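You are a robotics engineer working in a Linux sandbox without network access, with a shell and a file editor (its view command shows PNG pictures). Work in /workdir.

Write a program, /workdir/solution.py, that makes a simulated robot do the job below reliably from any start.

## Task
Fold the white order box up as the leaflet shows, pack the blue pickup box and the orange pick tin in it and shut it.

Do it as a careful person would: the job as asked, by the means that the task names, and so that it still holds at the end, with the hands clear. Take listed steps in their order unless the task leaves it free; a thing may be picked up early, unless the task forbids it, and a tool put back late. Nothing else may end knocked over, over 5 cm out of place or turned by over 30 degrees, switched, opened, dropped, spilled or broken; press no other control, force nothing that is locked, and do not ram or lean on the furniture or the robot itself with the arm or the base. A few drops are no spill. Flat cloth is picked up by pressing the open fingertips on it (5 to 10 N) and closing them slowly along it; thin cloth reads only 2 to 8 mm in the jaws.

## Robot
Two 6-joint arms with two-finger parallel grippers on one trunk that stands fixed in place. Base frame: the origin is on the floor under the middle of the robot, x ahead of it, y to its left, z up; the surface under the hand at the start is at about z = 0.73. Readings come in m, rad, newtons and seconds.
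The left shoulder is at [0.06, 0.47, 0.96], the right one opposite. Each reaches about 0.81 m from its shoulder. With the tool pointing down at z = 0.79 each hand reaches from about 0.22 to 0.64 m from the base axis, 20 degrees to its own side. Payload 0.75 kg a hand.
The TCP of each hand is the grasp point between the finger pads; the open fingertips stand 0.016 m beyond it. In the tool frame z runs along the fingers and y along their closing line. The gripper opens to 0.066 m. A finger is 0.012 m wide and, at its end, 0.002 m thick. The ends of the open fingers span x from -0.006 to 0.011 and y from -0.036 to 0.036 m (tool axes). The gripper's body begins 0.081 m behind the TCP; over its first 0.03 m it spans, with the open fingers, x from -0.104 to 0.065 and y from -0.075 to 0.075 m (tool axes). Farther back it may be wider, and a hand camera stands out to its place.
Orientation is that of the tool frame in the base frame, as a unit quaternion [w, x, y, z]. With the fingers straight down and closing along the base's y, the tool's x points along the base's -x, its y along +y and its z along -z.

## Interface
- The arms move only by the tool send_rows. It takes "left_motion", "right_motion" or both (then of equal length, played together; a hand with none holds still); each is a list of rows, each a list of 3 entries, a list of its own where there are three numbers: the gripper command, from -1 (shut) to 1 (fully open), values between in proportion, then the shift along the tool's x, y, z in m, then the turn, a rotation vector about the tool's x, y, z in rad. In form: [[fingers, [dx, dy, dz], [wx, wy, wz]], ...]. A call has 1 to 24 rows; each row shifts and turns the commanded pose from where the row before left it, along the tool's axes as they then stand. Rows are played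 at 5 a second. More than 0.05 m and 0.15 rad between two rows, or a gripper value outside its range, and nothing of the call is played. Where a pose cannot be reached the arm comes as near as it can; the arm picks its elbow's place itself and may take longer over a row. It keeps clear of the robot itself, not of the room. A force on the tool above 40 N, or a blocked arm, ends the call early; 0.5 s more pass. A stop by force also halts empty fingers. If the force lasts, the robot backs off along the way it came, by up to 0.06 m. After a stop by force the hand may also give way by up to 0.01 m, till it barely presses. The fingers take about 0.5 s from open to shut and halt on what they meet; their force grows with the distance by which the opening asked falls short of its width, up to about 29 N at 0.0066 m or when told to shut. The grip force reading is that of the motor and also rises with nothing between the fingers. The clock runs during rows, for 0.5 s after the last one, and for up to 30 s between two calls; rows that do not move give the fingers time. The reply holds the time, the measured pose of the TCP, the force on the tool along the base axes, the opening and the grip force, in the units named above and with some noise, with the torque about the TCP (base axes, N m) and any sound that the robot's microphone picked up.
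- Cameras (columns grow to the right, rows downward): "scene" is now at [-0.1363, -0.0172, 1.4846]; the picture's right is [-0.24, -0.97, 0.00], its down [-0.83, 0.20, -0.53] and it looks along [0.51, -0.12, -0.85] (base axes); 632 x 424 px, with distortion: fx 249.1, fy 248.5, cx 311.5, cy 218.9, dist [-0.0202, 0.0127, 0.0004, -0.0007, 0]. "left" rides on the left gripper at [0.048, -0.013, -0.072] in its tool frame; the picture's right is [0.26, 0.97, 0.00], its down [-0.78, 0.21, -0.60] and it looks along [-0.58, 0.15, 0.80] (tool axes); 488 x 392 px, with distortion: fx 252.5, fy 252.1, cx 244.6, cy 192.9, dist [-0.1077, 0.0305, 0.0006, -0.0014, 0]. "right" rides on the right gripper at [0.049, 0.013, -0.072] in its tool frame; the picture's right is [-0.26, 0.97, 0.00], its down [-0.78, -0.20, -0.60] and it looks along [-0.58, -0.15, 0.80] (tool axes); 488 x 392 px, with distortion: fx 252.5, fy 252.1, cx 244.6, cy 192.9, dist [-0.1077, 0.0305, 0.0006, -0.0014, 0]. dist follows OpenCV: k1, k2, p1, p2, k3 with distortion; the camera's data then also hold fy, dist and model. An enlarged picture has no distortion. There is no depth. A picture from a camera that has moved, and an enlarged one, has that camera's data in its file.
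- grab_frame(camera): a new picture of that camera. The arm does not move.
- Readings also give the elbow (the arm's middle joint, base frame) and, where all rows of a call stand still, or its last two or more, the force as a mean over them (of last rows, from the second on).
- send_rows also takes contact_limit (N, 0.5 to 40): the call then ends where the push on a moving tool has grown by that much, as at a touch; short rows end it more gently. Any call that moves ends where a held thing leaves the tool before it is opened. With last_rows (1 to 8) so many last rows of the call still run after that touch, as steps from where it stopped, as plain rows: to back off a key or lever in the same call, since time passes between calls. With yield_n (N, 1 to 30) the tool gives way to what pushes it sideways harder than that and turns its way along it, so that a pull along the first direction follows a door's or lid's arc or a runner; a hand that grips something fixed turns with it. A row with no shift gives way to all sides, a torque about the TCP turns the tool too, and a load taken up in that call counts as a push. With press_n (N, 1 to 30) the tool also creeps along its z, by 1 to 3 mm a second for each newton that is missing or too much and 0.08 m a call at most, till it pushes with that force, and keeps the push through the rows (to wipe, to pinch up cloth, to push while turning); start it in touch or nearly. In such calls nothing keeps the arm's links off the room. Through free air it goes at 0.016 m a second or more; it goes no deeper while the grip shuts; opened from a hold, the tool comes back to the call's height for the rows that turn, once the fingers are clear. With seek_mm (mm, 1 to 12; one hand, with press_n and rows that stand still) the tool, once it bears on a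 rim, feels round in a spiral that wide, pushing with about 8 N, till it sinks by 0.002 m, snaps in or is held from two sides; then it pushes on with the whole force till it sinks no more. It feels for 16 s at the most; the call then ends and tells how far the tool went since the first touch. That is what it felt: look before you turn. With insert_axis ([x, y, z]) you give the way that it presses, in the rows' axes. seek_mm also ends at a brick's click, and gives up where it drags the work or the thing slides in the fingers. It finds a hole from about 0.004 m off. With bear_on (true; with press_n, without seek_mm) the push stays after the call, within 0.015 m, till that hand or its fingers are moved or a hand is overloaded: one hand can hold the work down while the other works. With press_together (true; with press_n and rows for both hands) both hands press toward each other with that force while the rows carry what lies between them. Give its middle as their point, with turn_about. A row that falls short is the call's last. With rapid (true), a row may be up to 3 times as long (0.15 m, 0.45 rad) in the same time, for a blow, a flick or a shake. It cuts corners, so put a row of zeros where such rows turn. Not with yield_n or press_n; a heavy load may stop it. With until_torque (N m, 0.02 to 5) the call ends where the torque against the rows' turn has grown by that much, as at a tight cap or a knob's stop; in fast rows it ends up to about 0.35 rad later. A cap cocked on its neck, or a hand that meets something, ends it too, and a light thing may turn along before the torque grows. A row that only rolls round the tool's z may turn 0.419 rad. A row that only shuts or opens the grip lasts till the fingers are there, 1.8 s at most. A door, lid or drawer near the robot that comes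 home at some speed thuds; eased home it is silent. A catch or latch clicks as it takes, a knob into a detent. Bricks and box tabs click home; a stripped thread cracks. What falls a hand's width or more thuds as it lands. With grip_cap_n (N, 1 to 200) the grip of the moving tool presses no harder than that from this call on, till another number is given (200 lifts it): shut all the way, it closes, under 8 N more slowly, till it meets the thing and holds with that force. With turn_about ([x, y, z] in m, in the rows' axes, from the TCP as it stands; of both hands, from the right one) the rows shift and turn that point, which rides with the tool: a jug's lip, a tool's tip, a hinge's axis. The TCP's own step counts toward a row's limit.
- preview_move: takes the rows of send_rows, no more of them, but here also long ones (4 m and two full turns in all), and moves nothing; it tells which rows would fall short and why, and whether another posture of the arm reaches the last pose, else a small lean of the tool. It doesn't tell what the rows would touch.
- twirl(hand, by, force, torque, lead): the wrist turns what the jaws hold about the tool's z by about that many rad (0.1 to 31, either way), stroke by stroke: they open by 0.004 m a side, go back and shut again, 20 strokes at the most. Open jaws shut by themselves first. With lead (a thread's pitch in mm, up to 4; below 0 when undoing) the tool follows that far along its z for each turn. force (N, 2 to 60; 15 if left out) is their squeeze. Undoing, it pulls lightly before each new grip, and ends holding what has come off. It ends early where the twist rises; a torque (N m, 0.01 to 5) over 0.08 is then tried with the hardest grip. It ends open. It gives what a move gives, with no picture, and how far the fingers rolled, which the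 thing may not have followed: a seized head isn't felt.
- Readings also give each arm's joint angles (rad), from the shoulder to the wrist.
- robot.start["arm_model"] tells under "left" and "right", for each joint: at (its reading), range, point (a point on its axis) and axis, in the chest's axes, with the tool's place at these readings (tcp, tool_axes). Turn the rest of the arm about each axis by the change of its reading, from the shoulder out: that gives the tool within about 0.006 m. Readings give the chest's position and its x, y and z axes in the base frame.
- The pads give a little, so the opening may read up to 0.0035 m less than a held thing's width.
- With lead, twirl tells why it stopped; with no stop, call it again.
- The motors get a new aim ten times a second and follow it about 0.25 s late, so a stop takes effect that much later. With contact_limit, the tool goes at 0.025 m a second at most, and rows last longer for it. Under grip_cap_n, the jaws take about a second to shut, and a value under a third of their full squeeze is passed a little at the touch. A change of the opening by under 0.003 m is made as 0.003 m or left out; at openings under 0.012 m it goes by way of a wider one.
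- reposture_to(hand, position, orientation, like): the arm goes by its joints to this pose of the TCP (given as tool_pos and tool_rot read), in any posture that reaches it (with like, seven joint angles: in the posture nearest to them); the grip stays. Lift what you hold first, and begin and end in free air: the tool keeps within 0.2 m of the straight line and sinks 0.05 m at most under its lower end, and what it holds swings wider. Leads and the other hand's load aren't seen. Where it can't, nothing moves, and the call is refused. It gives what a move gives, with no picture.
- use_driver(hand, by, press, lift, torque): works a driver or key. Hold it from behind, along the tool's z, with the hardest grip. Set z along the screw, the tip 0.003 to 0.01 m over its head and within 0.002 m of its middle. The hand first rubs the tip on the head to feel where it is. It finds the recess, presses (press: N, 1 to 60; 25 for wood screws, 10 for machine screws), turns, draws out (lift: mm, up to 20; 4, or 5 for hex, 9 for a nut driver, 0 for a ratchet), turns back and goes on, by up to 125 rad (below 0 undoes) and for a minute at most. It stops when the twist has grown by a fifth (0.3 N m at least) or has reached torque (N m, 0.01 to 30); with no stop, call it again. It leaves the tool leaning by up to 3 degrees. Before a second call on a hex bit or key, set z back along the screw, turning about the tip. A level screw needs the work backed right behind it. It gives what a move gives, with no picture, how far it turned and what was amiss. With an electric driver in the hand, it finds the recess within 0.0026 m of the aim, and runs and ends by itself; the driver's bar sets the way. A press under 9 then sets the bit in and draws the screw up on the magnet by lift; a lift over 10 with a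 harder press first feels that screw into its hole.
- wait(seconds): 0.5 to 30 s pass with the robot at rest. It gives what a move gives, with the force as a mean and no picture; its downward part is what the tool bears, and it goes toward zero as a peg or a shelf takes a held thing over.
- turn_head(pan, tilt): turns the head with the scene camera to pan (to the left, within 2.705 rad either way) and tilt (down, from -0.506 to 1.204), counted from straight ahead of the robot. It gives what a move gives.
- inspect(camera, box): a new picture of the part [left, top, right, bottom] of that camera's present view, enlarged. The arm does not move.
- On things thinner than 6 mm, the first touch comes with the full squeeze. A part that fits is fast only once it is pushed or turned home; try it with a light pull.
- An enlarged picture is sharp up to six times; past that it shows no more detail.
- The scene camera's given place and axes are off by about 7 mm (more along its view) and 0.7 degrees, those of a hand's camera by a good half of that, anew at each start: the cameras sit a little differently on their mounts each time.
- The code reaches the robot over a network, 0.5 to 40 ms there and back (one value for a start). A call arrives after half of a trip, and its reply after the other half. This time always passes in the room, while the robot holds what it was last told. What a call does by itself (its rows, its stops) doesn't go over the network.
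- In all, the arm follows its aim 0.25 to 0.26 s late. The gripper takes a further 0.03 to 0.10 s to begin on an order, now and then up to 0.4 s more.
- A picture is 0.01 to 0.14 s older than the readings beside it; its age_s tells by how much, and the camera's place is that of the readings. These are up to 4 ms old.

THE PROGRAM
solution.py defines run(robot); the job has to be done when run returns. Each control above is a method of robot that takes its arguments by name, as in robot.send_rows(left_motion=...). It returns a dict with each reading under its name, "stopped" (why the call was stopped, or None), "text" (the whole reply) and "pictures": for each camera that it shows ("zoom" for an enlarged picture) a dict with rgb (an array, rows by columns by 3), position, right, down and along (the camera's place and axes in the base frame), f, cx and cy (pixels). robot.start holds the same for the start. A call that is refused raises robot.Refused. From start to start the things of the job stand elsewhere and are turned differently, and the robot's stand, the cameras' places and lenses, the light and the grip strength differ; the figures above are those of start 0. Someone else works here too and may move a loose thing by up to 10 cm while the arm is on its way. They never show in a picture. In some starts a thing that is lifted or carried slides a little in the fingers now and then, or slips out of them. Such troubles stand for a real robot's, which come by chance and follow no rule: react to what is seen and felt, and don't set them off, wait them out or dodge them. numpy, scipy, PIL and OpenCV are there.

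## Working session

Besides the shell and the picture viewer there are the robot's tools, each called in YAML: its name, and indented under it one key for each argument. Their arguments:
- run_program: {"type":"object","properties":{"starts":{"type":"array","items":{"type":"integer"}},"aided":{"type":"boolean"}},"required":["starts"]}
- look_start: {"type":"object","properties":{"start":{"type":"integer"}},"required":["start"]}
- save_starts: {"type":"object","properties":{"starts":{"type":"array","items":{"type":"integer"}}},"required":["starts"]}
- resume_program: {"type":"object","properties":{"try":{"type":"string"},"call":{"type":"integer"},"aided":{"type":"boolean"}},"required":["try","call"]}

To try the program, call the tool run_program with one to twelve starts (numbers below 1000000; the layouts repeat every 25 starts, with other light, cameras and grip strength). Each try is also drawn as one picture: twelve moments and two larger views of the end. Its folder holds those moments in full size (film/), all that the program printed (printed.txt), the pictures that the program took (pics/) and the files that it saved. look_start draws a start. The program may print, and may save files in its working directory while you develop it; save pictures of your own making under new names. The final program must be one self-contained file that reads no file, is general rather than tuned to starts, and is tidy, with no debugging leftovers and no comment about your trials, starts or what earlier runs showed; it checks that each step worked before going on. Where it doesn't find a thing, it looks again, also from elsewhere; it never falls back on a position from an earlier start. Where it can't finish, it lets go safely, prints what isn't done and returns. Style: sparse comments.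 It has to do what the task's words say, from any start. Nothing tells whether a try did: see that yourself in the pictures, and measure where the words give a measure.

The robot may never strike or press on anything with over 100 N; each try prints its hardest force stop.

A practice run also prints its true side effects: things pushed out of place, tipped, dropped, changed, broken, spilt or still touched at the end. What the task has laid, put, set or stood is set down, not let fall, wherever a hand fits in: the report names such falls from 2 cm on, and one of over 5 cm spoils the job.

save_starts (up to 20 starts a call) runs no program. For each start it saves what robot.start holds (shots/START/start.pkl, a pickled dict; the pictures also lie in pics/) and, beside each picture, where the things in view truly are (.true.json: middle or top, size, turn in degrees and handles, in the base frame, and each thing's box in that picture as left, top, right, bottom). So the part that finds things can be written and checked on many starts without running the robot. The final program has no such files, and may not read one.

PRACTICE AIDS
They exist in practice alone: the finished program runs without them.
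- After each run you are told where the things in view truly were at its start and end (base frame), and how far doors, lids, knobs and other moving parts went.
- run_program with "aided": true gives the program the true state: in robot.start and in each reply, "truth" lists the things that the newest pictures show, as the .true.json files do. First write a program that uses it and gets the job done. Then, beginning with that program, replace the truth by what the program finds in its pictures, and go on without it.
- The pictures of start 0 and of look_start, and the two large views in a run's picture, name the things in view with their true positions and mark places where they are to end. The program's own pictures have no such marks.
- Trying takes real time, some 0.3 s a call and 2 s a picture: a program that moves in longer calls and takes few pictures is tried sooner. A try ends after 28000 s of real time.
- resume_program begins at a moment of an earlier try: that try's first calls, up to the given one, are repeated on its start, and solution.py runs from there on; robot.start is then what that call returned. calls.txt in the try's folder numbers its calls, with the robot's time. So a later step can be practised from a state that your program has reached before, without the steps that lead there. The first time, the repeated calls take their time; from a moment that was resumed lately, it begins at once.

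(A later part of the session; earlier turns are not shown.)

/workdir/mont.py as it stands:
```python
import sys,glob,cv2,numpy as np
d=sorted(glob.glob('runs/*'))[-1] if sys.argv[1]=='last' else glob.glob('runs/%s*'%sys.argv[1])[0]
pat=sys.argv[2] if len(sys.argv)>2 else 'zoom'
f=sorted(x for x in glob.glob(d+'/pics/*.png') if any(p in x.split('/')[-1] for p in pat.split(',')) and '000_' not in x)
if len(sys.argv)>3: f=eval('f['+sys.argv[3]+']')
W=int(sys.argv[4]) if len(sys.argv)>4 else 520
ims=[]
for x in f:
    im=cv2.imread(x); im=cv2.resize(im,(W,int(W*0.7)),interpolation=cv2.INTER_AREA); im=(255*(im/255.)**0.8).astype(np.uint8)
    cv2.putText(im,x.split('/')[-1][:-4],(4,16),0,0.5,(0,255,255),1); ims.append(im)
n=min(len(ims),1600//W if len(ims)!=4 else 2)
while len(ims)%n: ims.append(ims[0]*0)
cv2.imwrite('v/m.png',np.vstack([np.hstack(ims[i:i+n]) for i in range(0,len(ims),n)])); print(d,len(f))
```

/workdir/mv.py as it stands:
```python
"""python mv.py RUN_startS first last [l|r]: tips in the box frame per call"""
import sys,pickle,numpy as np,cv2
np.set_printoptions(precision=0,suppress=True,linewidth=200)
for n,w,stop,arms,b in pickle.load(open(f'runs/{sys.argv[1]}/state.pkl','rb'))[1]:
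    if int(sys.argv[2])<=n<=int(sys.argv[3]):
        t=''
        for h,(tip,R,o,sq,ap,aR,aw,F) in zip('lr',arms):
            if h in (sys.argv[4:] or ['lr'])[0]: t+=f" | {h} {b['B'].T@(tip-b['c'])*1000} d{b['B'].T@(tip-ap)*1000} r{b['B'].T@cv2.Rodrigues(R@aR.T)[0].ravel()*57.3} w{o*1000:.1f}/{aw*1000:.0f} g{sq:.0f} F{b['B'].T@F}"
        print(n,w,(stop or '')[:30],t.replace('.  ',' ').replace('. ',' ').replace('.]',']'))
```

View /workdir/v/m.png

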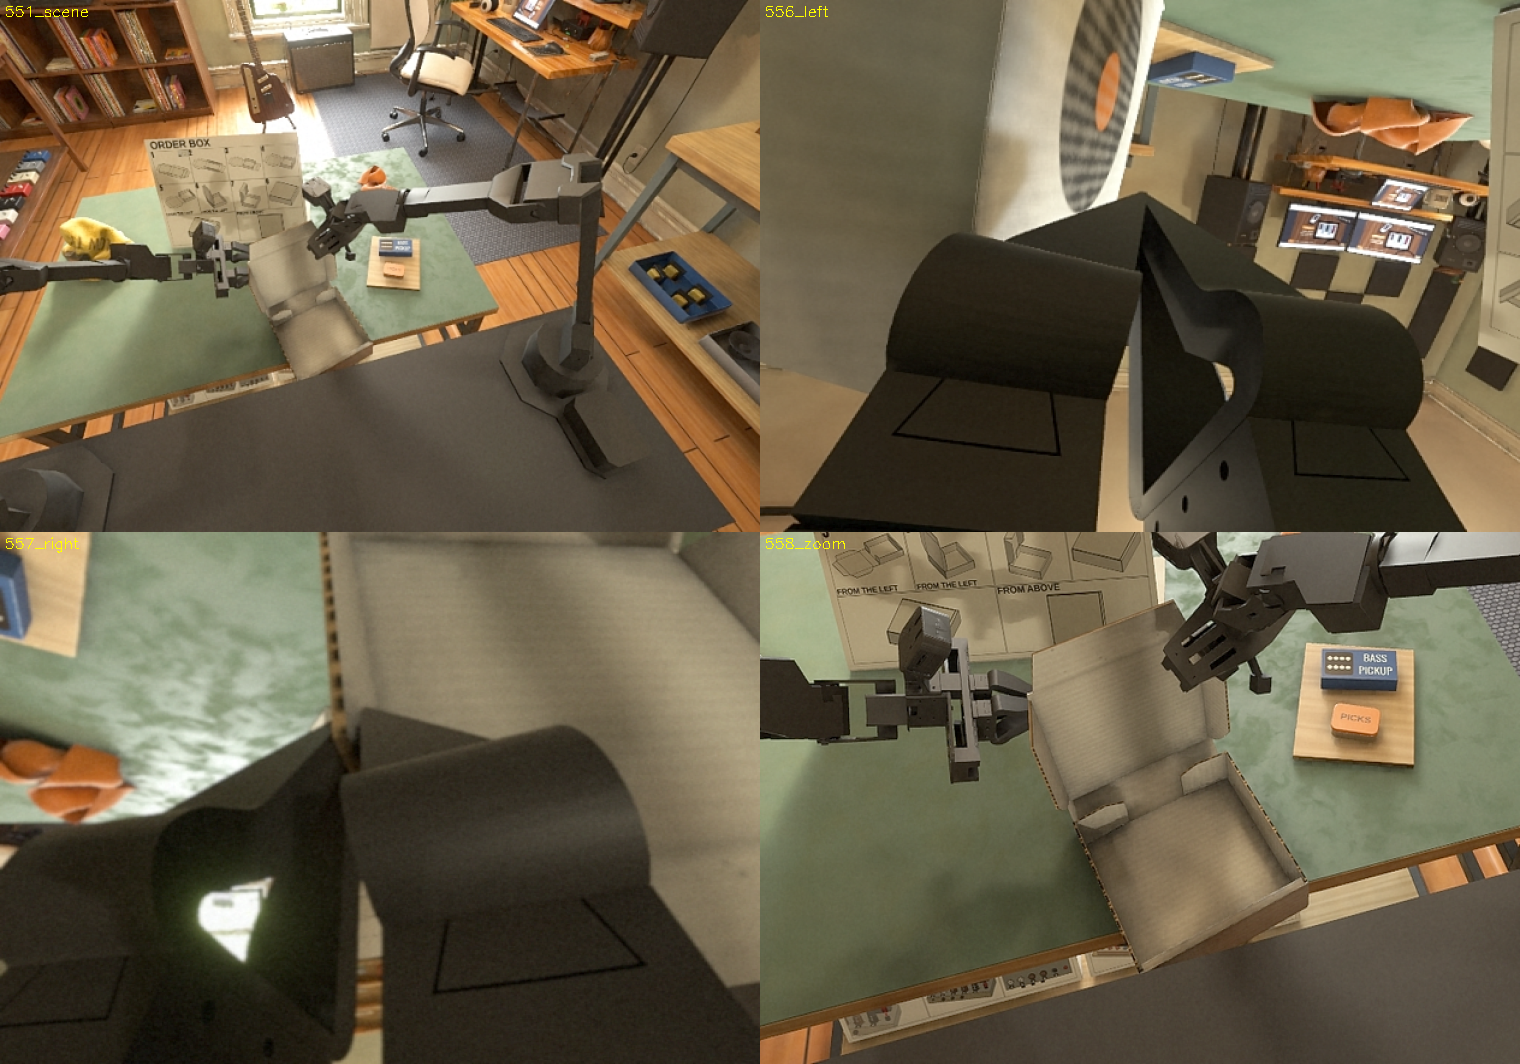

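```bash
cd /workdir && sed -n 945,950p solution.py | cut -c1-120; python mv.py 080_start15 280 293 | cut -c1-220;  python mv.py 080_start33 271 291 | cut -c1-220; python mont.py 080_start33 scene 4:6 700; ls runs/080_start33/pics/*scene.png | sed -n 6,8p
```

```text
            else:
                self.go(arm, *arm.route(way[0], TABLE + 0.085))
            self.go(arm, *way[:-4])
            self.say('round', f'{SIDE[s]} {END[e]} ear')  #D
            self.go(arm, *way[-4:], way[-1].up(0.06))
        self.go(other, hold.up(0), hold.up(0.09))
281 ears:943   | l [121 129 71] d[-6 0 -1] r[ 1 1 -0] w0.0/0 g24 F[ 3 -1 -1] | r [  9 -79 15] d[ 1 -4 -2] r[-1 1 -0] w0.0/0 g24 F[ 2 6 -1]
283 ears:944   | l [124 128 26] d[-3 -1 -1] r[0 1 0] w0.0/0 g24 F[ 1 -0 0] | r [  8 -77  6] d[ 0 -2 0] r[-0 -0 0] w0.0/0 g24 F[  0  2 -17]
285 ears:947   | l [98 60 26] d[ 2 5 -1] r[ 0 -0 0] w15.4/15 g1 F[ 2 -3 -6] | r [  8 -77  6] d[ 0 -2 0] r[-0 -0 0] w0.0/0 g24 F[  1  4 -20]
288 ears:949   | l [ 92 109 85] d[-1 0 -2] r[ 0 0 -0] w60.2/60 g0 F[ 1 -0 3] | r [  8 -77  6] d[ 0 -2 0] r[-0 -0 0] w0.0/0 g24 F[  1  4 -19]
290 ears:946   | l [-127 132  29] d[ 3 -2 2] r[-0 -1 -0] w0.0/0 g23 F[ -0 -1 -10] | r [  8 -77  6] d[ 0 -2 0] r[-0 -0 0] w0.0/0 g22 F[  1  4 -19]
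292 ears:947 stopped in row 11 (left hand):  | l [-79 122 30] d[17 66 3] r[1 0 5] w60.2/15 g0 F[ -6 -32 -26] | r [ 25 -88  7] d[ 17 -13  1] r[-0 0 -1] w0.0/0 g24 F[  3 14 -30]
272 ears:943   | l [120 130 72] d[-6 1 0] r[0 1 0] w0.0/0 g21 F[ 3 -2 -3] | r [  9 -77 16] d[ 1 -2 -2] r[-1 0 -0] w0.0/0 g21 F[1 4 0]
274 ears:944   | l [123 129 25] d[-4 0 -2] r[0 0 0] w0.0/0 g21 F[-0 -0 1] | r [ 10 -77  5] d[ 2 -2 -1] r[-0 -1 0] w0.0/0 g21 F[ -2  0 -14]
276 ears:947   | l [96 58 27] d[ 1 3 -0] r[ 0 -0 -0] w15.6/15 g1 F[ 3 -3 -7] | r [ 10 -77  5] d[ 2 -2 -1] r[-0 -1 0] w0.0/0 g21 F[ -2 -1 -12]
279 ears:949   | l [ 91 108 85] d[-2 -0 -2] r[ 0 1 -0] w60.0/60 g0 F[ 2 -1 1] | r [ 10 -77  5] d[ 2 -2 -1] r[-0 -1 0] w0.0/0 g21 F[ -2 -1 -12]
281 ears:946   | l [-127 131  29] d[ 3 -3 2] r[-0 -1 -0] w0.0/0 g20 F[-0 -2 -9] | r [ 10 -77  5] d[ 2 -2 -1] r[-0 -1 0] w0.0/0 g21 F[ -2 -0 -13]
283 ears:947   | l [-90 74 27] d[ 5 19 0] r[1 1 2] w14.4/15 g0 F[  0 -12 -9] | r [ 33 -95  5] d[ 25 -20 -1] r[-1 -1 -2] w0.0/0 g21 F[ -1 12 -22]
286 ears:949   | l [-96 107 77] d[ -4 -2 -10] r[ 1 -0 -2] w60.4/60 g1 F[-4 7 22] | r [ 10 -69 19] d[ 2 6 14] r[ 1 -1 0] w0.0/0 g22 F[  3  5 -30]
288 ears:950   | l [-91 109 86] d[ 0 -0 -1] r[ 0 -1 -0] w59.7/60 g0 F[-2 2 3] | r [  4 -76 98] d[-4 -1 2] r[ 0 -0 1] w0.0/0 g22 F[ 0 1 -1]
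290 park:289   | l [-113 371 210] d[-2 4 0] r[-0 0 0] w65.7/66 g0 F[ 3 -2 -5] | r [ -84 -390 211] d[-1 2 1] r[ 1 -1 0] w66.1/66 g0 F[-3 -5 3]
runs/080_start33 2
runs/080_start33/pics/256_scene.png
runs/080_start33/pics/309_scene.png
runs/080_start33/pics/316_scene.png
```

```bash
cd /workdir && wc -l src/* dev/* && cat mk.sh
```

```text
   291 src/a_arm.py
    81 src/b_box.py
   168 src/c_see.py
    54 src/c_see2.py
   208 src/d_eyes.py
   257 src/e_tray.py
   200 src/f_lid.py
   169 src/g_job.py
    18 dev/a2.py
    10 dev/a3.py
    18 dev/a4.py
    22 dev/a5.py
   135 dev/aid.py
   139 dev/base.py
    28 dev/c1.py
    14 dev/e1.py
    27 dev/e2.py
    37 dev/e3.py
    14 dev/e4.py
    26 dev/e5.py
    31 dev/e6.py
    27 dev/e7.py
    24 dev/e8.py
    20 dev/f1.py
   102 dev/fold.py
   126 dev/fold_old.py
    27 dev/g1.py
    43 dev/g2.py
    25 dev/g3.py
    46 dev/g4.py
    34 dev/g5.py
    10 dev/g6.py
    16 dev/g7.py
     9 dev/g8.py
     5 dev/g9.py
    11 dev/h1.py
     7 dev/h2.py
     4 dev/h3.py
     6 dev/h4.py
     5 dev/i1.py
    12 dev/i2.py
    10 dev/i3.py
     7 dev/i4.py
    11 dev/i5.py
    12 dev/i6.py
    10 dev/i7.py
     4 dev/i8.py
    15 dev/i9.py
    28 dev/id1.py
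    17 dev/id2.py
    36 dev/job.py
    24 dev/kin.py
   225 dev/lib.py
   180 dev/lid.py
   141 dev/see.py
   173 dev/steps.py
   151 dev/steps_051.py
    23 dev/t1.py
    17 dev/t2.py
    43 dev/t3.py
    26 dev/t4.py
    32 dev/t5.py
    14 dev/t6.py
    29 dev/u1.py
  3734 total
if [ "$1" = final ]; then cat src/*.py | grep -v '#D$' > solution.py; else cat src/*.py dev/aid.py "$@" > solution.py; fi
```

```bash
cd /workdir && cat src/a_arm.py src/b_box.py
```

```text
"""Fold the order box, pack it and shut it.

Card springs back, so each crease is folded well past its final angle. The hand cameras calibrate the arms and the
scene camera on the flat blank; from then on a model of the box is fitted to the scene camera's pictures.
"""
import contextlib
import copy
import itertools
import re

import cv2
import numpy as np
from scipy.spatial.transform import Rotation as Rot

X, Y, Z = np.eye(3)
DEG, MM = np.pi / 180, 0.001
TABLE = 0.73
JAWS = 0.066
TIP = np.array([0.003, 0, 0.016])
UPPER, FORE, HAND, CRANK = 0.3058, 0.3, np.array([0.003, 0, 0.216]), 0.196
FLANGE = np.array([[0, 0, 1.0], [0, 1, 0], [-1, 0, 0]])
LOW = np.array([-3.05, -1.81, 0.04, -3.05, -1.83, -3.05])
HIGH = np.array([3.05, 1.22, 3.10, 3.05, 2.19, 3.05])
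STIFFNESS = np.array([77, 210, 190, 38, 60, 15])
EFFORT = np.array([3, 3, 3, 0.8, 1.2, 0.3])
# Corners of the hand's rail, camera, mount and wrist, from the fingertips.
HULL = np.array([[x, y, z] for xs, y0, zs in (((-25, 19), 75, (-97, -124)), ((45, 62), 22, (-86, -108)),
                                              ((-53, -107), 30, (-121, -156)), ((-38, 32), 35, (-216, -250)))
                 for x in xs for y in (-y0, y0) for z in zs]) * MM


class Failed(Exception):
    pass


def sin(degrees):
    return np.sin(degrees * DEG)


def cos(degrees):
    return np.cos(degrees * DEG)


def unit(v):
    return np.asarray(v, float) / np.linalg.norm(v)


def rotv(v):
    return cv2.Rodrigues(np.asarray(v, float))[0]


def logr(R):
    return Rot.from_matrix(R).as_rotvec()


def frame(z, y):
    z = unit(z)
    y = unit(y - np.dot(y, z) * z)
    return np.column_stack([np.cross(y, z), y, z])


class Pose:
    """Point between the fingertips, tool axes, jaw opening, and the push wanted at a point of the tool."""

    def __init__(self, p, R, w=JAWS, F=(0, 0, 0), at=(0, 0, 0)):
        self.p, self.R, self.w = np.array(p, float), R, w
        self.F, self.at = np.array(F, float), np.array(at, float)

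    def but(self, **changes):
        return Pose(**{**vars(self), **changes})

    def up(self, height):
        return self.but(p=self.p + height * Z, F=(0, 0, 0))

    def back(self, way):
        return self.but(p=self.p - way * self.R[:, 2], F=(0, 0, 0))

    def toward(self, other, t):
        def mix(a, b):
            return a + (b - a) * t
        return Pose(mix(self.p, other.p), self.R @ rotv(logr(self.R.T @ other.R) * t), mix(self.w, other.w),
                    mix(self.F, other.F), mix(self.at, other.at))


class Arm:
    def __init__(self, name, start):
        self.name = name
        self.side = 1 if name == 'left' else -1
        self.shoulder = np.array([0.06, 0.47 * self.side, 0.96])
        self.trim = np.array([0, -0.004, -0.001, 0.007, -0.002, -0.003])
        self.q, self.offset = np.zeros((2, 6))
        self.home = Pose([0.3, 0.1 + 0.38 * self.side, 0.94], frame([0, -self.side * sin(20), -cos(20)], self.side * X))
        self.read(start)
        self.settle(self.opening)

    def read(self, reply):
        R = Rot.from_quat(np.roll(reply[self.name + '_tool_rot'], -1)).as_matrix()
        q = self.ik(reply[self.name + '_tool_pos'] + R @ TIP, R)[0] + self.offset
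        self.went, self.q = np.clip((q - self.q) / 0.006, -1, 1), q
        self.tip, self.R = self.fk(q)[:2]
        self.opening, self.squeeze = reply[self.name + '_opening'], reply[self.name + '_grasp_force']

    def settle(self, w):
        """The commanded pose is the measured one."""
        self.aim, self.command = Pose(self.tip, self.R, w), self.tcp(self.q - self.offset)
        self.target = self.easy = self.q
        self.band, self.slack, self.run, self.load, self.bias = np.zeros((5, 6))

    def correct(self, change):
        """The joints truly stand so much farther than was thought."""
        self.offset, self.q, self.target = self.offset + change, self.q + change, self.target + change
        self.tip, self.R = self.fk(self.q)[:2]
        self.aim = Pose(*self.fk(self.target)[:2], self.aim.w)

    def chain(self, q):
        R, p, axes, points = np.eye(3), self.shoulder, [], []
        links = (0 * X, UPPER * (X * np.sin(CRANK) + Z * np.cos(CRANK)), 0 * X, FORE * X, 0 * X, FLANGE @ HAND)
        for axis, angle, link in zip((Z, Y, Y, X, Y, X), q - [0, 0, np.pi / 2, 0, 0, 0], links):
            axes.append(R @ axis)
            points.append(p)
            R = R @ rotv(axis * angle)
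            p = p + R @ link
        return p, R @ FLANGE, np.array(axes), np.array(points)

    def fk(self, q):
        p, R, axes, points = self.chain(q)
        return p, R, np.vstack([np.cross(axes, p - points).T, axes.T])

    def tcp(self, q):
        p, R = self.chain(q)[:2]
        return Pose(p - R @ TIP, R)

    def ik(self, p, R):
        d = p - R @ HAND - self.shoulder
        reach = np.linalg.norm(d)
        far = np.clip(reach, 0.05, UPPER + FORE - 1e-4)
        yaw, rise = np.arctan2(d[1], d[0]), np.arcsin(d[2] / reach)
        upper, fore = (np.arccos((a * a + far * far - b * b) / (2 * a * far)) for a, b in ((UPPER, FORE), (FORE, UPPER)))
        shoulder, slope = np.pi / 2 - rise - upper - CRANK, fore - rise
        M = (rotv(Z * yaw) @ rotv(Y * slope)).T @ R @ FLANGE.T
        return np.array([yaw, shoulder, slope + np.pi / 2 - shoulder, np.arctan2(M[1, 0], -M[2, 0]),
                         np.arccos(np.clip(M[0, 0], -1, 1)), np.arctan2(M[0, 1], M[0, 2])]), reach

    def room(self, poses):
        """How comfortably the arm gets through these poses: under 0 it doesn't, 1 is ample."""
        worst, before = 1.0, None
        for pose in poses:
            q, reach = self.ik(pose.p, pose.R)
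            q, hull = q - self.offset, pose.p + HULL @ pose.R.T
            plate = np.maximum(hull[:, 0] - 0.205, hull[:, 2] - 0.84).min()
            jump = before is not None and np.abs(q - before).max() > 2.5
            worst = min(worst, (0.592 - reach) / 0.05, (reach - 0.17) / 0.05, (np.minimum(q - LOW, HIGH - q).min() - 0.05) / 0.3,
                        (q[4] - 0.25) / 0.4, plate / 0.02, -1 if jump else 1)
            before = q
        return worst

    def row(self, pose):
        """One row to the pose, with what the soft joints need on top for their friction and for the push."""
        q, reach = self.ik(pose.p, pose.R)
        far = reach - 0.45
        band = np.array([4.2, 11 + 28 * far, 5.2, 1.5, 1.5, 2]) / 1000
        sag = np.array([0, -55 * far, 44 * far + 220 * far ** 2, 0, 0, 0]) / 1000
        load = self.fk(q)[2].T @ np.r_[pose.F, np.cross(pose.R @ pose.at, pose.F)] / STIFFNESS
        self.slack = np.clip(self.slack + (q - self.target + load - self.load) / 0.002, -1, 1)
        self.run = np.where(self.run * (q - self.target) < 0, 0, self.run) + q - self.target
        self.target, self.load, self.aim, self.band = q, load, pose, band
        self.easy = q + band * self.slack + load + self.bias
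        was, goal = self.command, self.tcp(np.clip(self.easy + sag + self.trim - self.offset, LOW, HIGH))
        shift, turn = was.R.T @ (goal.p - was.p), logr(was.R.T @ goal.R)
        share = 1 / max(1, np.linalg.norm(shift) / 0.049, np.linalg.norm(turn) / 0.148)
        self.command = was.toward(goal, share)
        return [float(np.clip(2 * pose.w / JAWS - 1, -1, 1)), (shift * share).tolist(), (turn * share).tolist()]

    def push(self):
        """The force that the tool puts on the work, from how far the joints are held back; smooth joints count most."""
        J = self.fk(self.q)[2]
        J = J[:3] + np.cross(J[3:].T, self.R @ self.aim.at).T
        doubt = STIFFNESS * (0.004 + self.band * (1 - np.abs(self.went)))
        return np.linalg.lstsq(J.T / doubt[:, None], STIFFNESS * (self.easy - self.q - self.band * self.went) / doubt, rcond=None)[0]

    def learn(self):
        moved = np.abs(self.run) > 0.012
        change = 0.6 * (moved | (np.arange(6) > 2)) * np.clip(self.target - self.q, -0.015, 0.015)
        self.trim, self.easy = self.trim + change, self.easy - change
        self.target = self.q

    def lean_in(self):
        """Push harder where the work holds the hand back."""
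        self.bias = np.clip(self.bias + 0.6 * (self.target - self.q), -EFFORT / STIFFNESS, EFFORT / STIFFNESS)

    def route(self, goal, height):
        """Over to the goal by the joints, with the fingertips at least this high."""
        ends = [e.up(max(0, height - e.p[2])) for e in (self.aim, goal)]
        qs = [self.ik(e.p, e.R)[0] for e in ends]
        count = int(max(np.abs(qs[1] - qs[0]).max() / 0.12, np.linalg.norm(ends[1].p - ends[0].p) / 0.036)) + 1
        way = []
        for t in np.linspace(0, 1, count + 1):
            pose = Pose(*self.fk(qs[0] + (qs[1] - qs[0]) * t)[:2], ends[0].toward(ends[1], t).w)
            way.append(pose.up(max(0, height - pose.p[2])))
        return way + [goal]

    def parked(self):
        return np.linalg.norm(self.home.p - self.aim.p) < 0.003 and self.aim.w == JAWS

    def finger(self, p, least=0, out=None):
        """Shut fingers set on a point, leaning toward their shoulder as far as the reach asks."""
        out = unit((p - self.shoulder) * [1, 1, 0]) if out is None else out
        for lean in range(least, 60, 2):
            z = out * sin(lean) - Z * cos(lean)
            if np.linalg.norm(p - HAND[2] * z - self.shoulder) < 0.565:
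                break
        return Pose(p + Z * 0.005 * sin(lean), frame(z, np.cross(Z, out)), 0.0)


class Motion:
    def __init__(self, robot):
        self.robot, self.clicks = robot, 0
        self.left, self.right = self.arms = [Arm(name, robot.start) for name in ('left', 'right')]

    def take(self, reply):
        for arm in self.arms:
            arm.read(reply)
        self.clicks += sum(line.count('click') for line in reply['text'].splitlines() if 'heard' in line)
        return reply

    def play(self, poses, anyway=False, **options):
        before = [dict(vars(arm)) for arm in self.arms]
        call = {arm.name + '_motion': [arm.row(pose) for pose in way] for arm, way in poses.items()}
        text = self.robot.preview_move(**call)['text']
        if 'would fall short' in text and not anyway:
            for arm, state in zip(self.arms, before):
                vars(arm).update(state)
            raise Failed(text)
        return self.take(self.robot.send_rows(**call, **options))['stopped']

    def move(self, ways, step=0.035, turn=0.125, free=False, **options):
        """Take the hands through their poses; free says that they end in the open, where their lag can be learnt."""
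        rows = {}
        for arm, way in ways.items():
            rows[arm], a = [], arm.aim
            for b in way:
                count = int(np.ceil(max(np.linalg.norm(b.p - a.p) / step, np.linalg.norm(logr(a.R.T @ b.R)) / turn,
                                        np.linalg.norm(b.F - a.F) / 4, 1) - 1e-6))
                rows[arm] += [a.toward(b, (i + 1) / count) for i in range(count)]
                a = b
        while any(rows.values()):
            count = min(24, max(map(len, rows.values())))
            poses = {arm: (way + [way[-1] if way else arm.aim] * count)[:count] for arm, way in rows.items()}
            stop = self.play(poses, **options)
            if stop:
                count = min(count, int(re.search(r'row (\d+)', stop + ' row 1').group(1)))
                aims = {arm: poses[arm][count - 1] if arm in poses else arm.aim for arm in self.arms}
                for arm in self.arms:
                    arm.settle(aims[arm].w)
                if 'left the tool' not in stop:
                    raise Failed(stop)
                self.say('(left the tool)')  #D
                rows = {arm: [aims[arm]] + rows.get(arm, [])[count:] for arm in self.arms}
            else:
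                rows = {arm: way[count:] for arm, way in rows.items()}
        if free:
            for arm in ways:
                arm.learn()

    def go(self, arm, *way, **options):
        self.move({arm: way}, **options)

    def travel(self, arm, goal, height=TABLE + 0.085):
        self.go(arm, *arm.route(goal, height), goal, free=True)

    def grip(self, arm, pose, cap=200):
        """Shut the jaws, wait till they rest, and tell their opening."""
        for _ in range(6):
            was = arm.opening
            self.go(arm, *[pose.but(w=0)] * 4, grip_cap_n=cap)
            if was - arm.opening < 0.0005 and arm.squeeze > 4:
                break
        return arm.opening

    def release(self, arm, pose, w):
        for _ in range(3):
            self.go(arm, *[pose.but(w=w)] * 2, grip_cap_n=200)
            if arm.opening > w - 0.004:
                return
        raise Failed(f'the {arm.name} jaws did not open')

    def park(self, *arms):
        """Take hands aside, out of the scene camera's way, with their cameras toward the box."""
        self.move({arm: arm.route(arm.home, max(TABLE + 0.1, arm.aim.p[2])) for arm in arms or self.arms if not arm.parked()}, free=True)


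def mirrored(half):
    return half + [(-u, v) for u, v in half[::-1]]


# name: the panel it hangs on, a point of its crease, the way out from that, its outline (mm, on the flat blank)
PANELS = {
    'floor': (None, (0, 0), (0, 1), mirrored([(91.5, -98.3), (91.5, 94.9)])),
    'front wall': ('floor', (0, -98.3), (0, -1), mirrored([(91.5, -148.3), (91.5, -98.3)])),
    'wall top': ('front wall', (0, -148.3), (0, -1), mirrored([(90, -155.2), (90, -148.3)])),
    'inner wall': ('wall top', (0, -155.2), (0, -1), mirrored([(33, -202), (34, -205), (67, -205), (68, -202), (86, -202), (88.5, -155.2)])),
    'back wall': ('floor', (0, 94.9), (0, 1), mirrored([(91.5, 94.9), (91.5, 144.8)])),
    'lid': ('back wall', (0, 144.8), (0, 1), mirrored([(87.5, 144.8), (87.5, 328)])),
    'lid flap': ('lid', (0, 328), (0, 1), mirrored([(83, 328), (71, 370)]))}
for side, s in (('left', -1), ('right', 1)):
    for name, parent, crease, out, outline in (
            ('side', 'floor', (91.5, 0), (1, 0), [(91.5, -95), (141.8, -95), (141.8, 91.4), (91.5, 91.4)]),
            ('front ear', side + ' side', (0, -95), (0, -1), [(94, -153.5), (129.5, -153.5), (139.5, -133.5), (139.5, -95), (94, -95)]),
            ('back ear', side + ' side', (0, 91.4), (0, 1), [(94, 91.4), (139.5, 91.4), (139.5, 129), (129.5, 149), (94, 149)]),
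            ('lid wing', 'lid', (87.3, 0), (1, 0), [(87.3, 151), (98, 154.5), (108, 163), (118, 178), (128.5, 197), (128.5, 305.5), (87.3, 321.5)])):
        PANELS[f'{side} {name}'] = parent, (s * crease[0], crease[1]), (s * out[0], out[1]), [(s * u, v) for u, v in outline[::s]]
NAMES = list(PANELS)
HALF = 1.5


def fold(angles):
    """Where each panel lies in the box's frame: a turn and a shift (mm) for its points on the flat blank."""
    places = {None: (np.eye(3), HALF * Z)}
    for name, (parent, crease, out, _) in PANELS.items():
        (R, t), Q, o = places[parent], rotv(np.array([out[1], -out[0], 0]) * angles.get(name, 0) * DEG), np.array([*crease, 0])
        places[name] = R @ Q, t + R @ (o - Q @ o)
    return [np.array([places[name][k] for name in NAMES]) for k in (0, 1)]


def outline_points(step=3.5):
    """Points along the panels' outlines: the panel, the place, the way along, and whether it is a cut edge."""
    rows = []
    for i, name in enumerate(NAMES):
        corners = np.array(PANELS[name][3], float)
        for a, b in zip(corners, np.roll(corners, -1, 0)):
            count = int(np.linalg.norm(b - a) / step)
            rows += [(i, *(a + (b - a) * (k + 0.5) / count), 0, *unit(b - a), 0) for k in range(count)]
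    rows = np.array(rows)
    outlines = [np.float32(panel[3]) for panel in PANELS.values()]
    cut = [all(cv2.pointPolygonTest(outline, (u + dv, v - du), False) < 0 for outline in outlines) for _, u, v, _, du, dv, _ in rows]
    return rows[:, 0].astype(int), rows[:, 1:4], rows[:, 4:], np.array(cut)


OWNER, POINTS, ALONG, CUT = outline_points()


class Box:
    """Where the box's floor lies, and how far each crease is folded (degrees)."""

    def __init__(self, c, yaw, angles=None):
        self.c, self.yaw, self.B = np.array([c[0], c[1], TABLE]), yaw, rotv(Z * yaw)
        self.angles = {**dict.fromkeys(NAMES, 0.0), **(angles or {})}

    def at(self, u, v, z=0.0):
        return self.c + self.B @ np.array([u, v, z]) * MM

    def but(self, angles):
        return Box(self.c, self.yaw, {**self.angles, **angles})

    def bent(self, back, lid):
        return self.but({'back wall': back, 'lid': lid})

    def lid(self, u, s, n=0.0):
        """A point by the lid, and the lid's axes: across it, along it from its crease, and off its inner face."""
        back = self.angles['back wall']
        L = self.B @ rotv(X * (back + self.angles['lid']) * DEG)
        return self.at(0, 94.9 + 50 * cos(back), HALF + 50 * sin(back)) + L @ [u, s, n] * MM, L

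    def stages(self, goal, count):
        return [Box(self.c + (goal.c - self.c) * t, self.yaw + (goal.yaw - self.yaw) * t, self.angles) for t in np.linspace(0, 1, count)]

    def place(self, owner, points, folded=None):
        """Where points of the flat blank now lie; owner tells their panels."""
        R, t = folded or fold(self.angles)
        return self.c + (np.einsum('nij,nj->ni', R[owner], points) + t[owner]) @ self.B.T * MM
```

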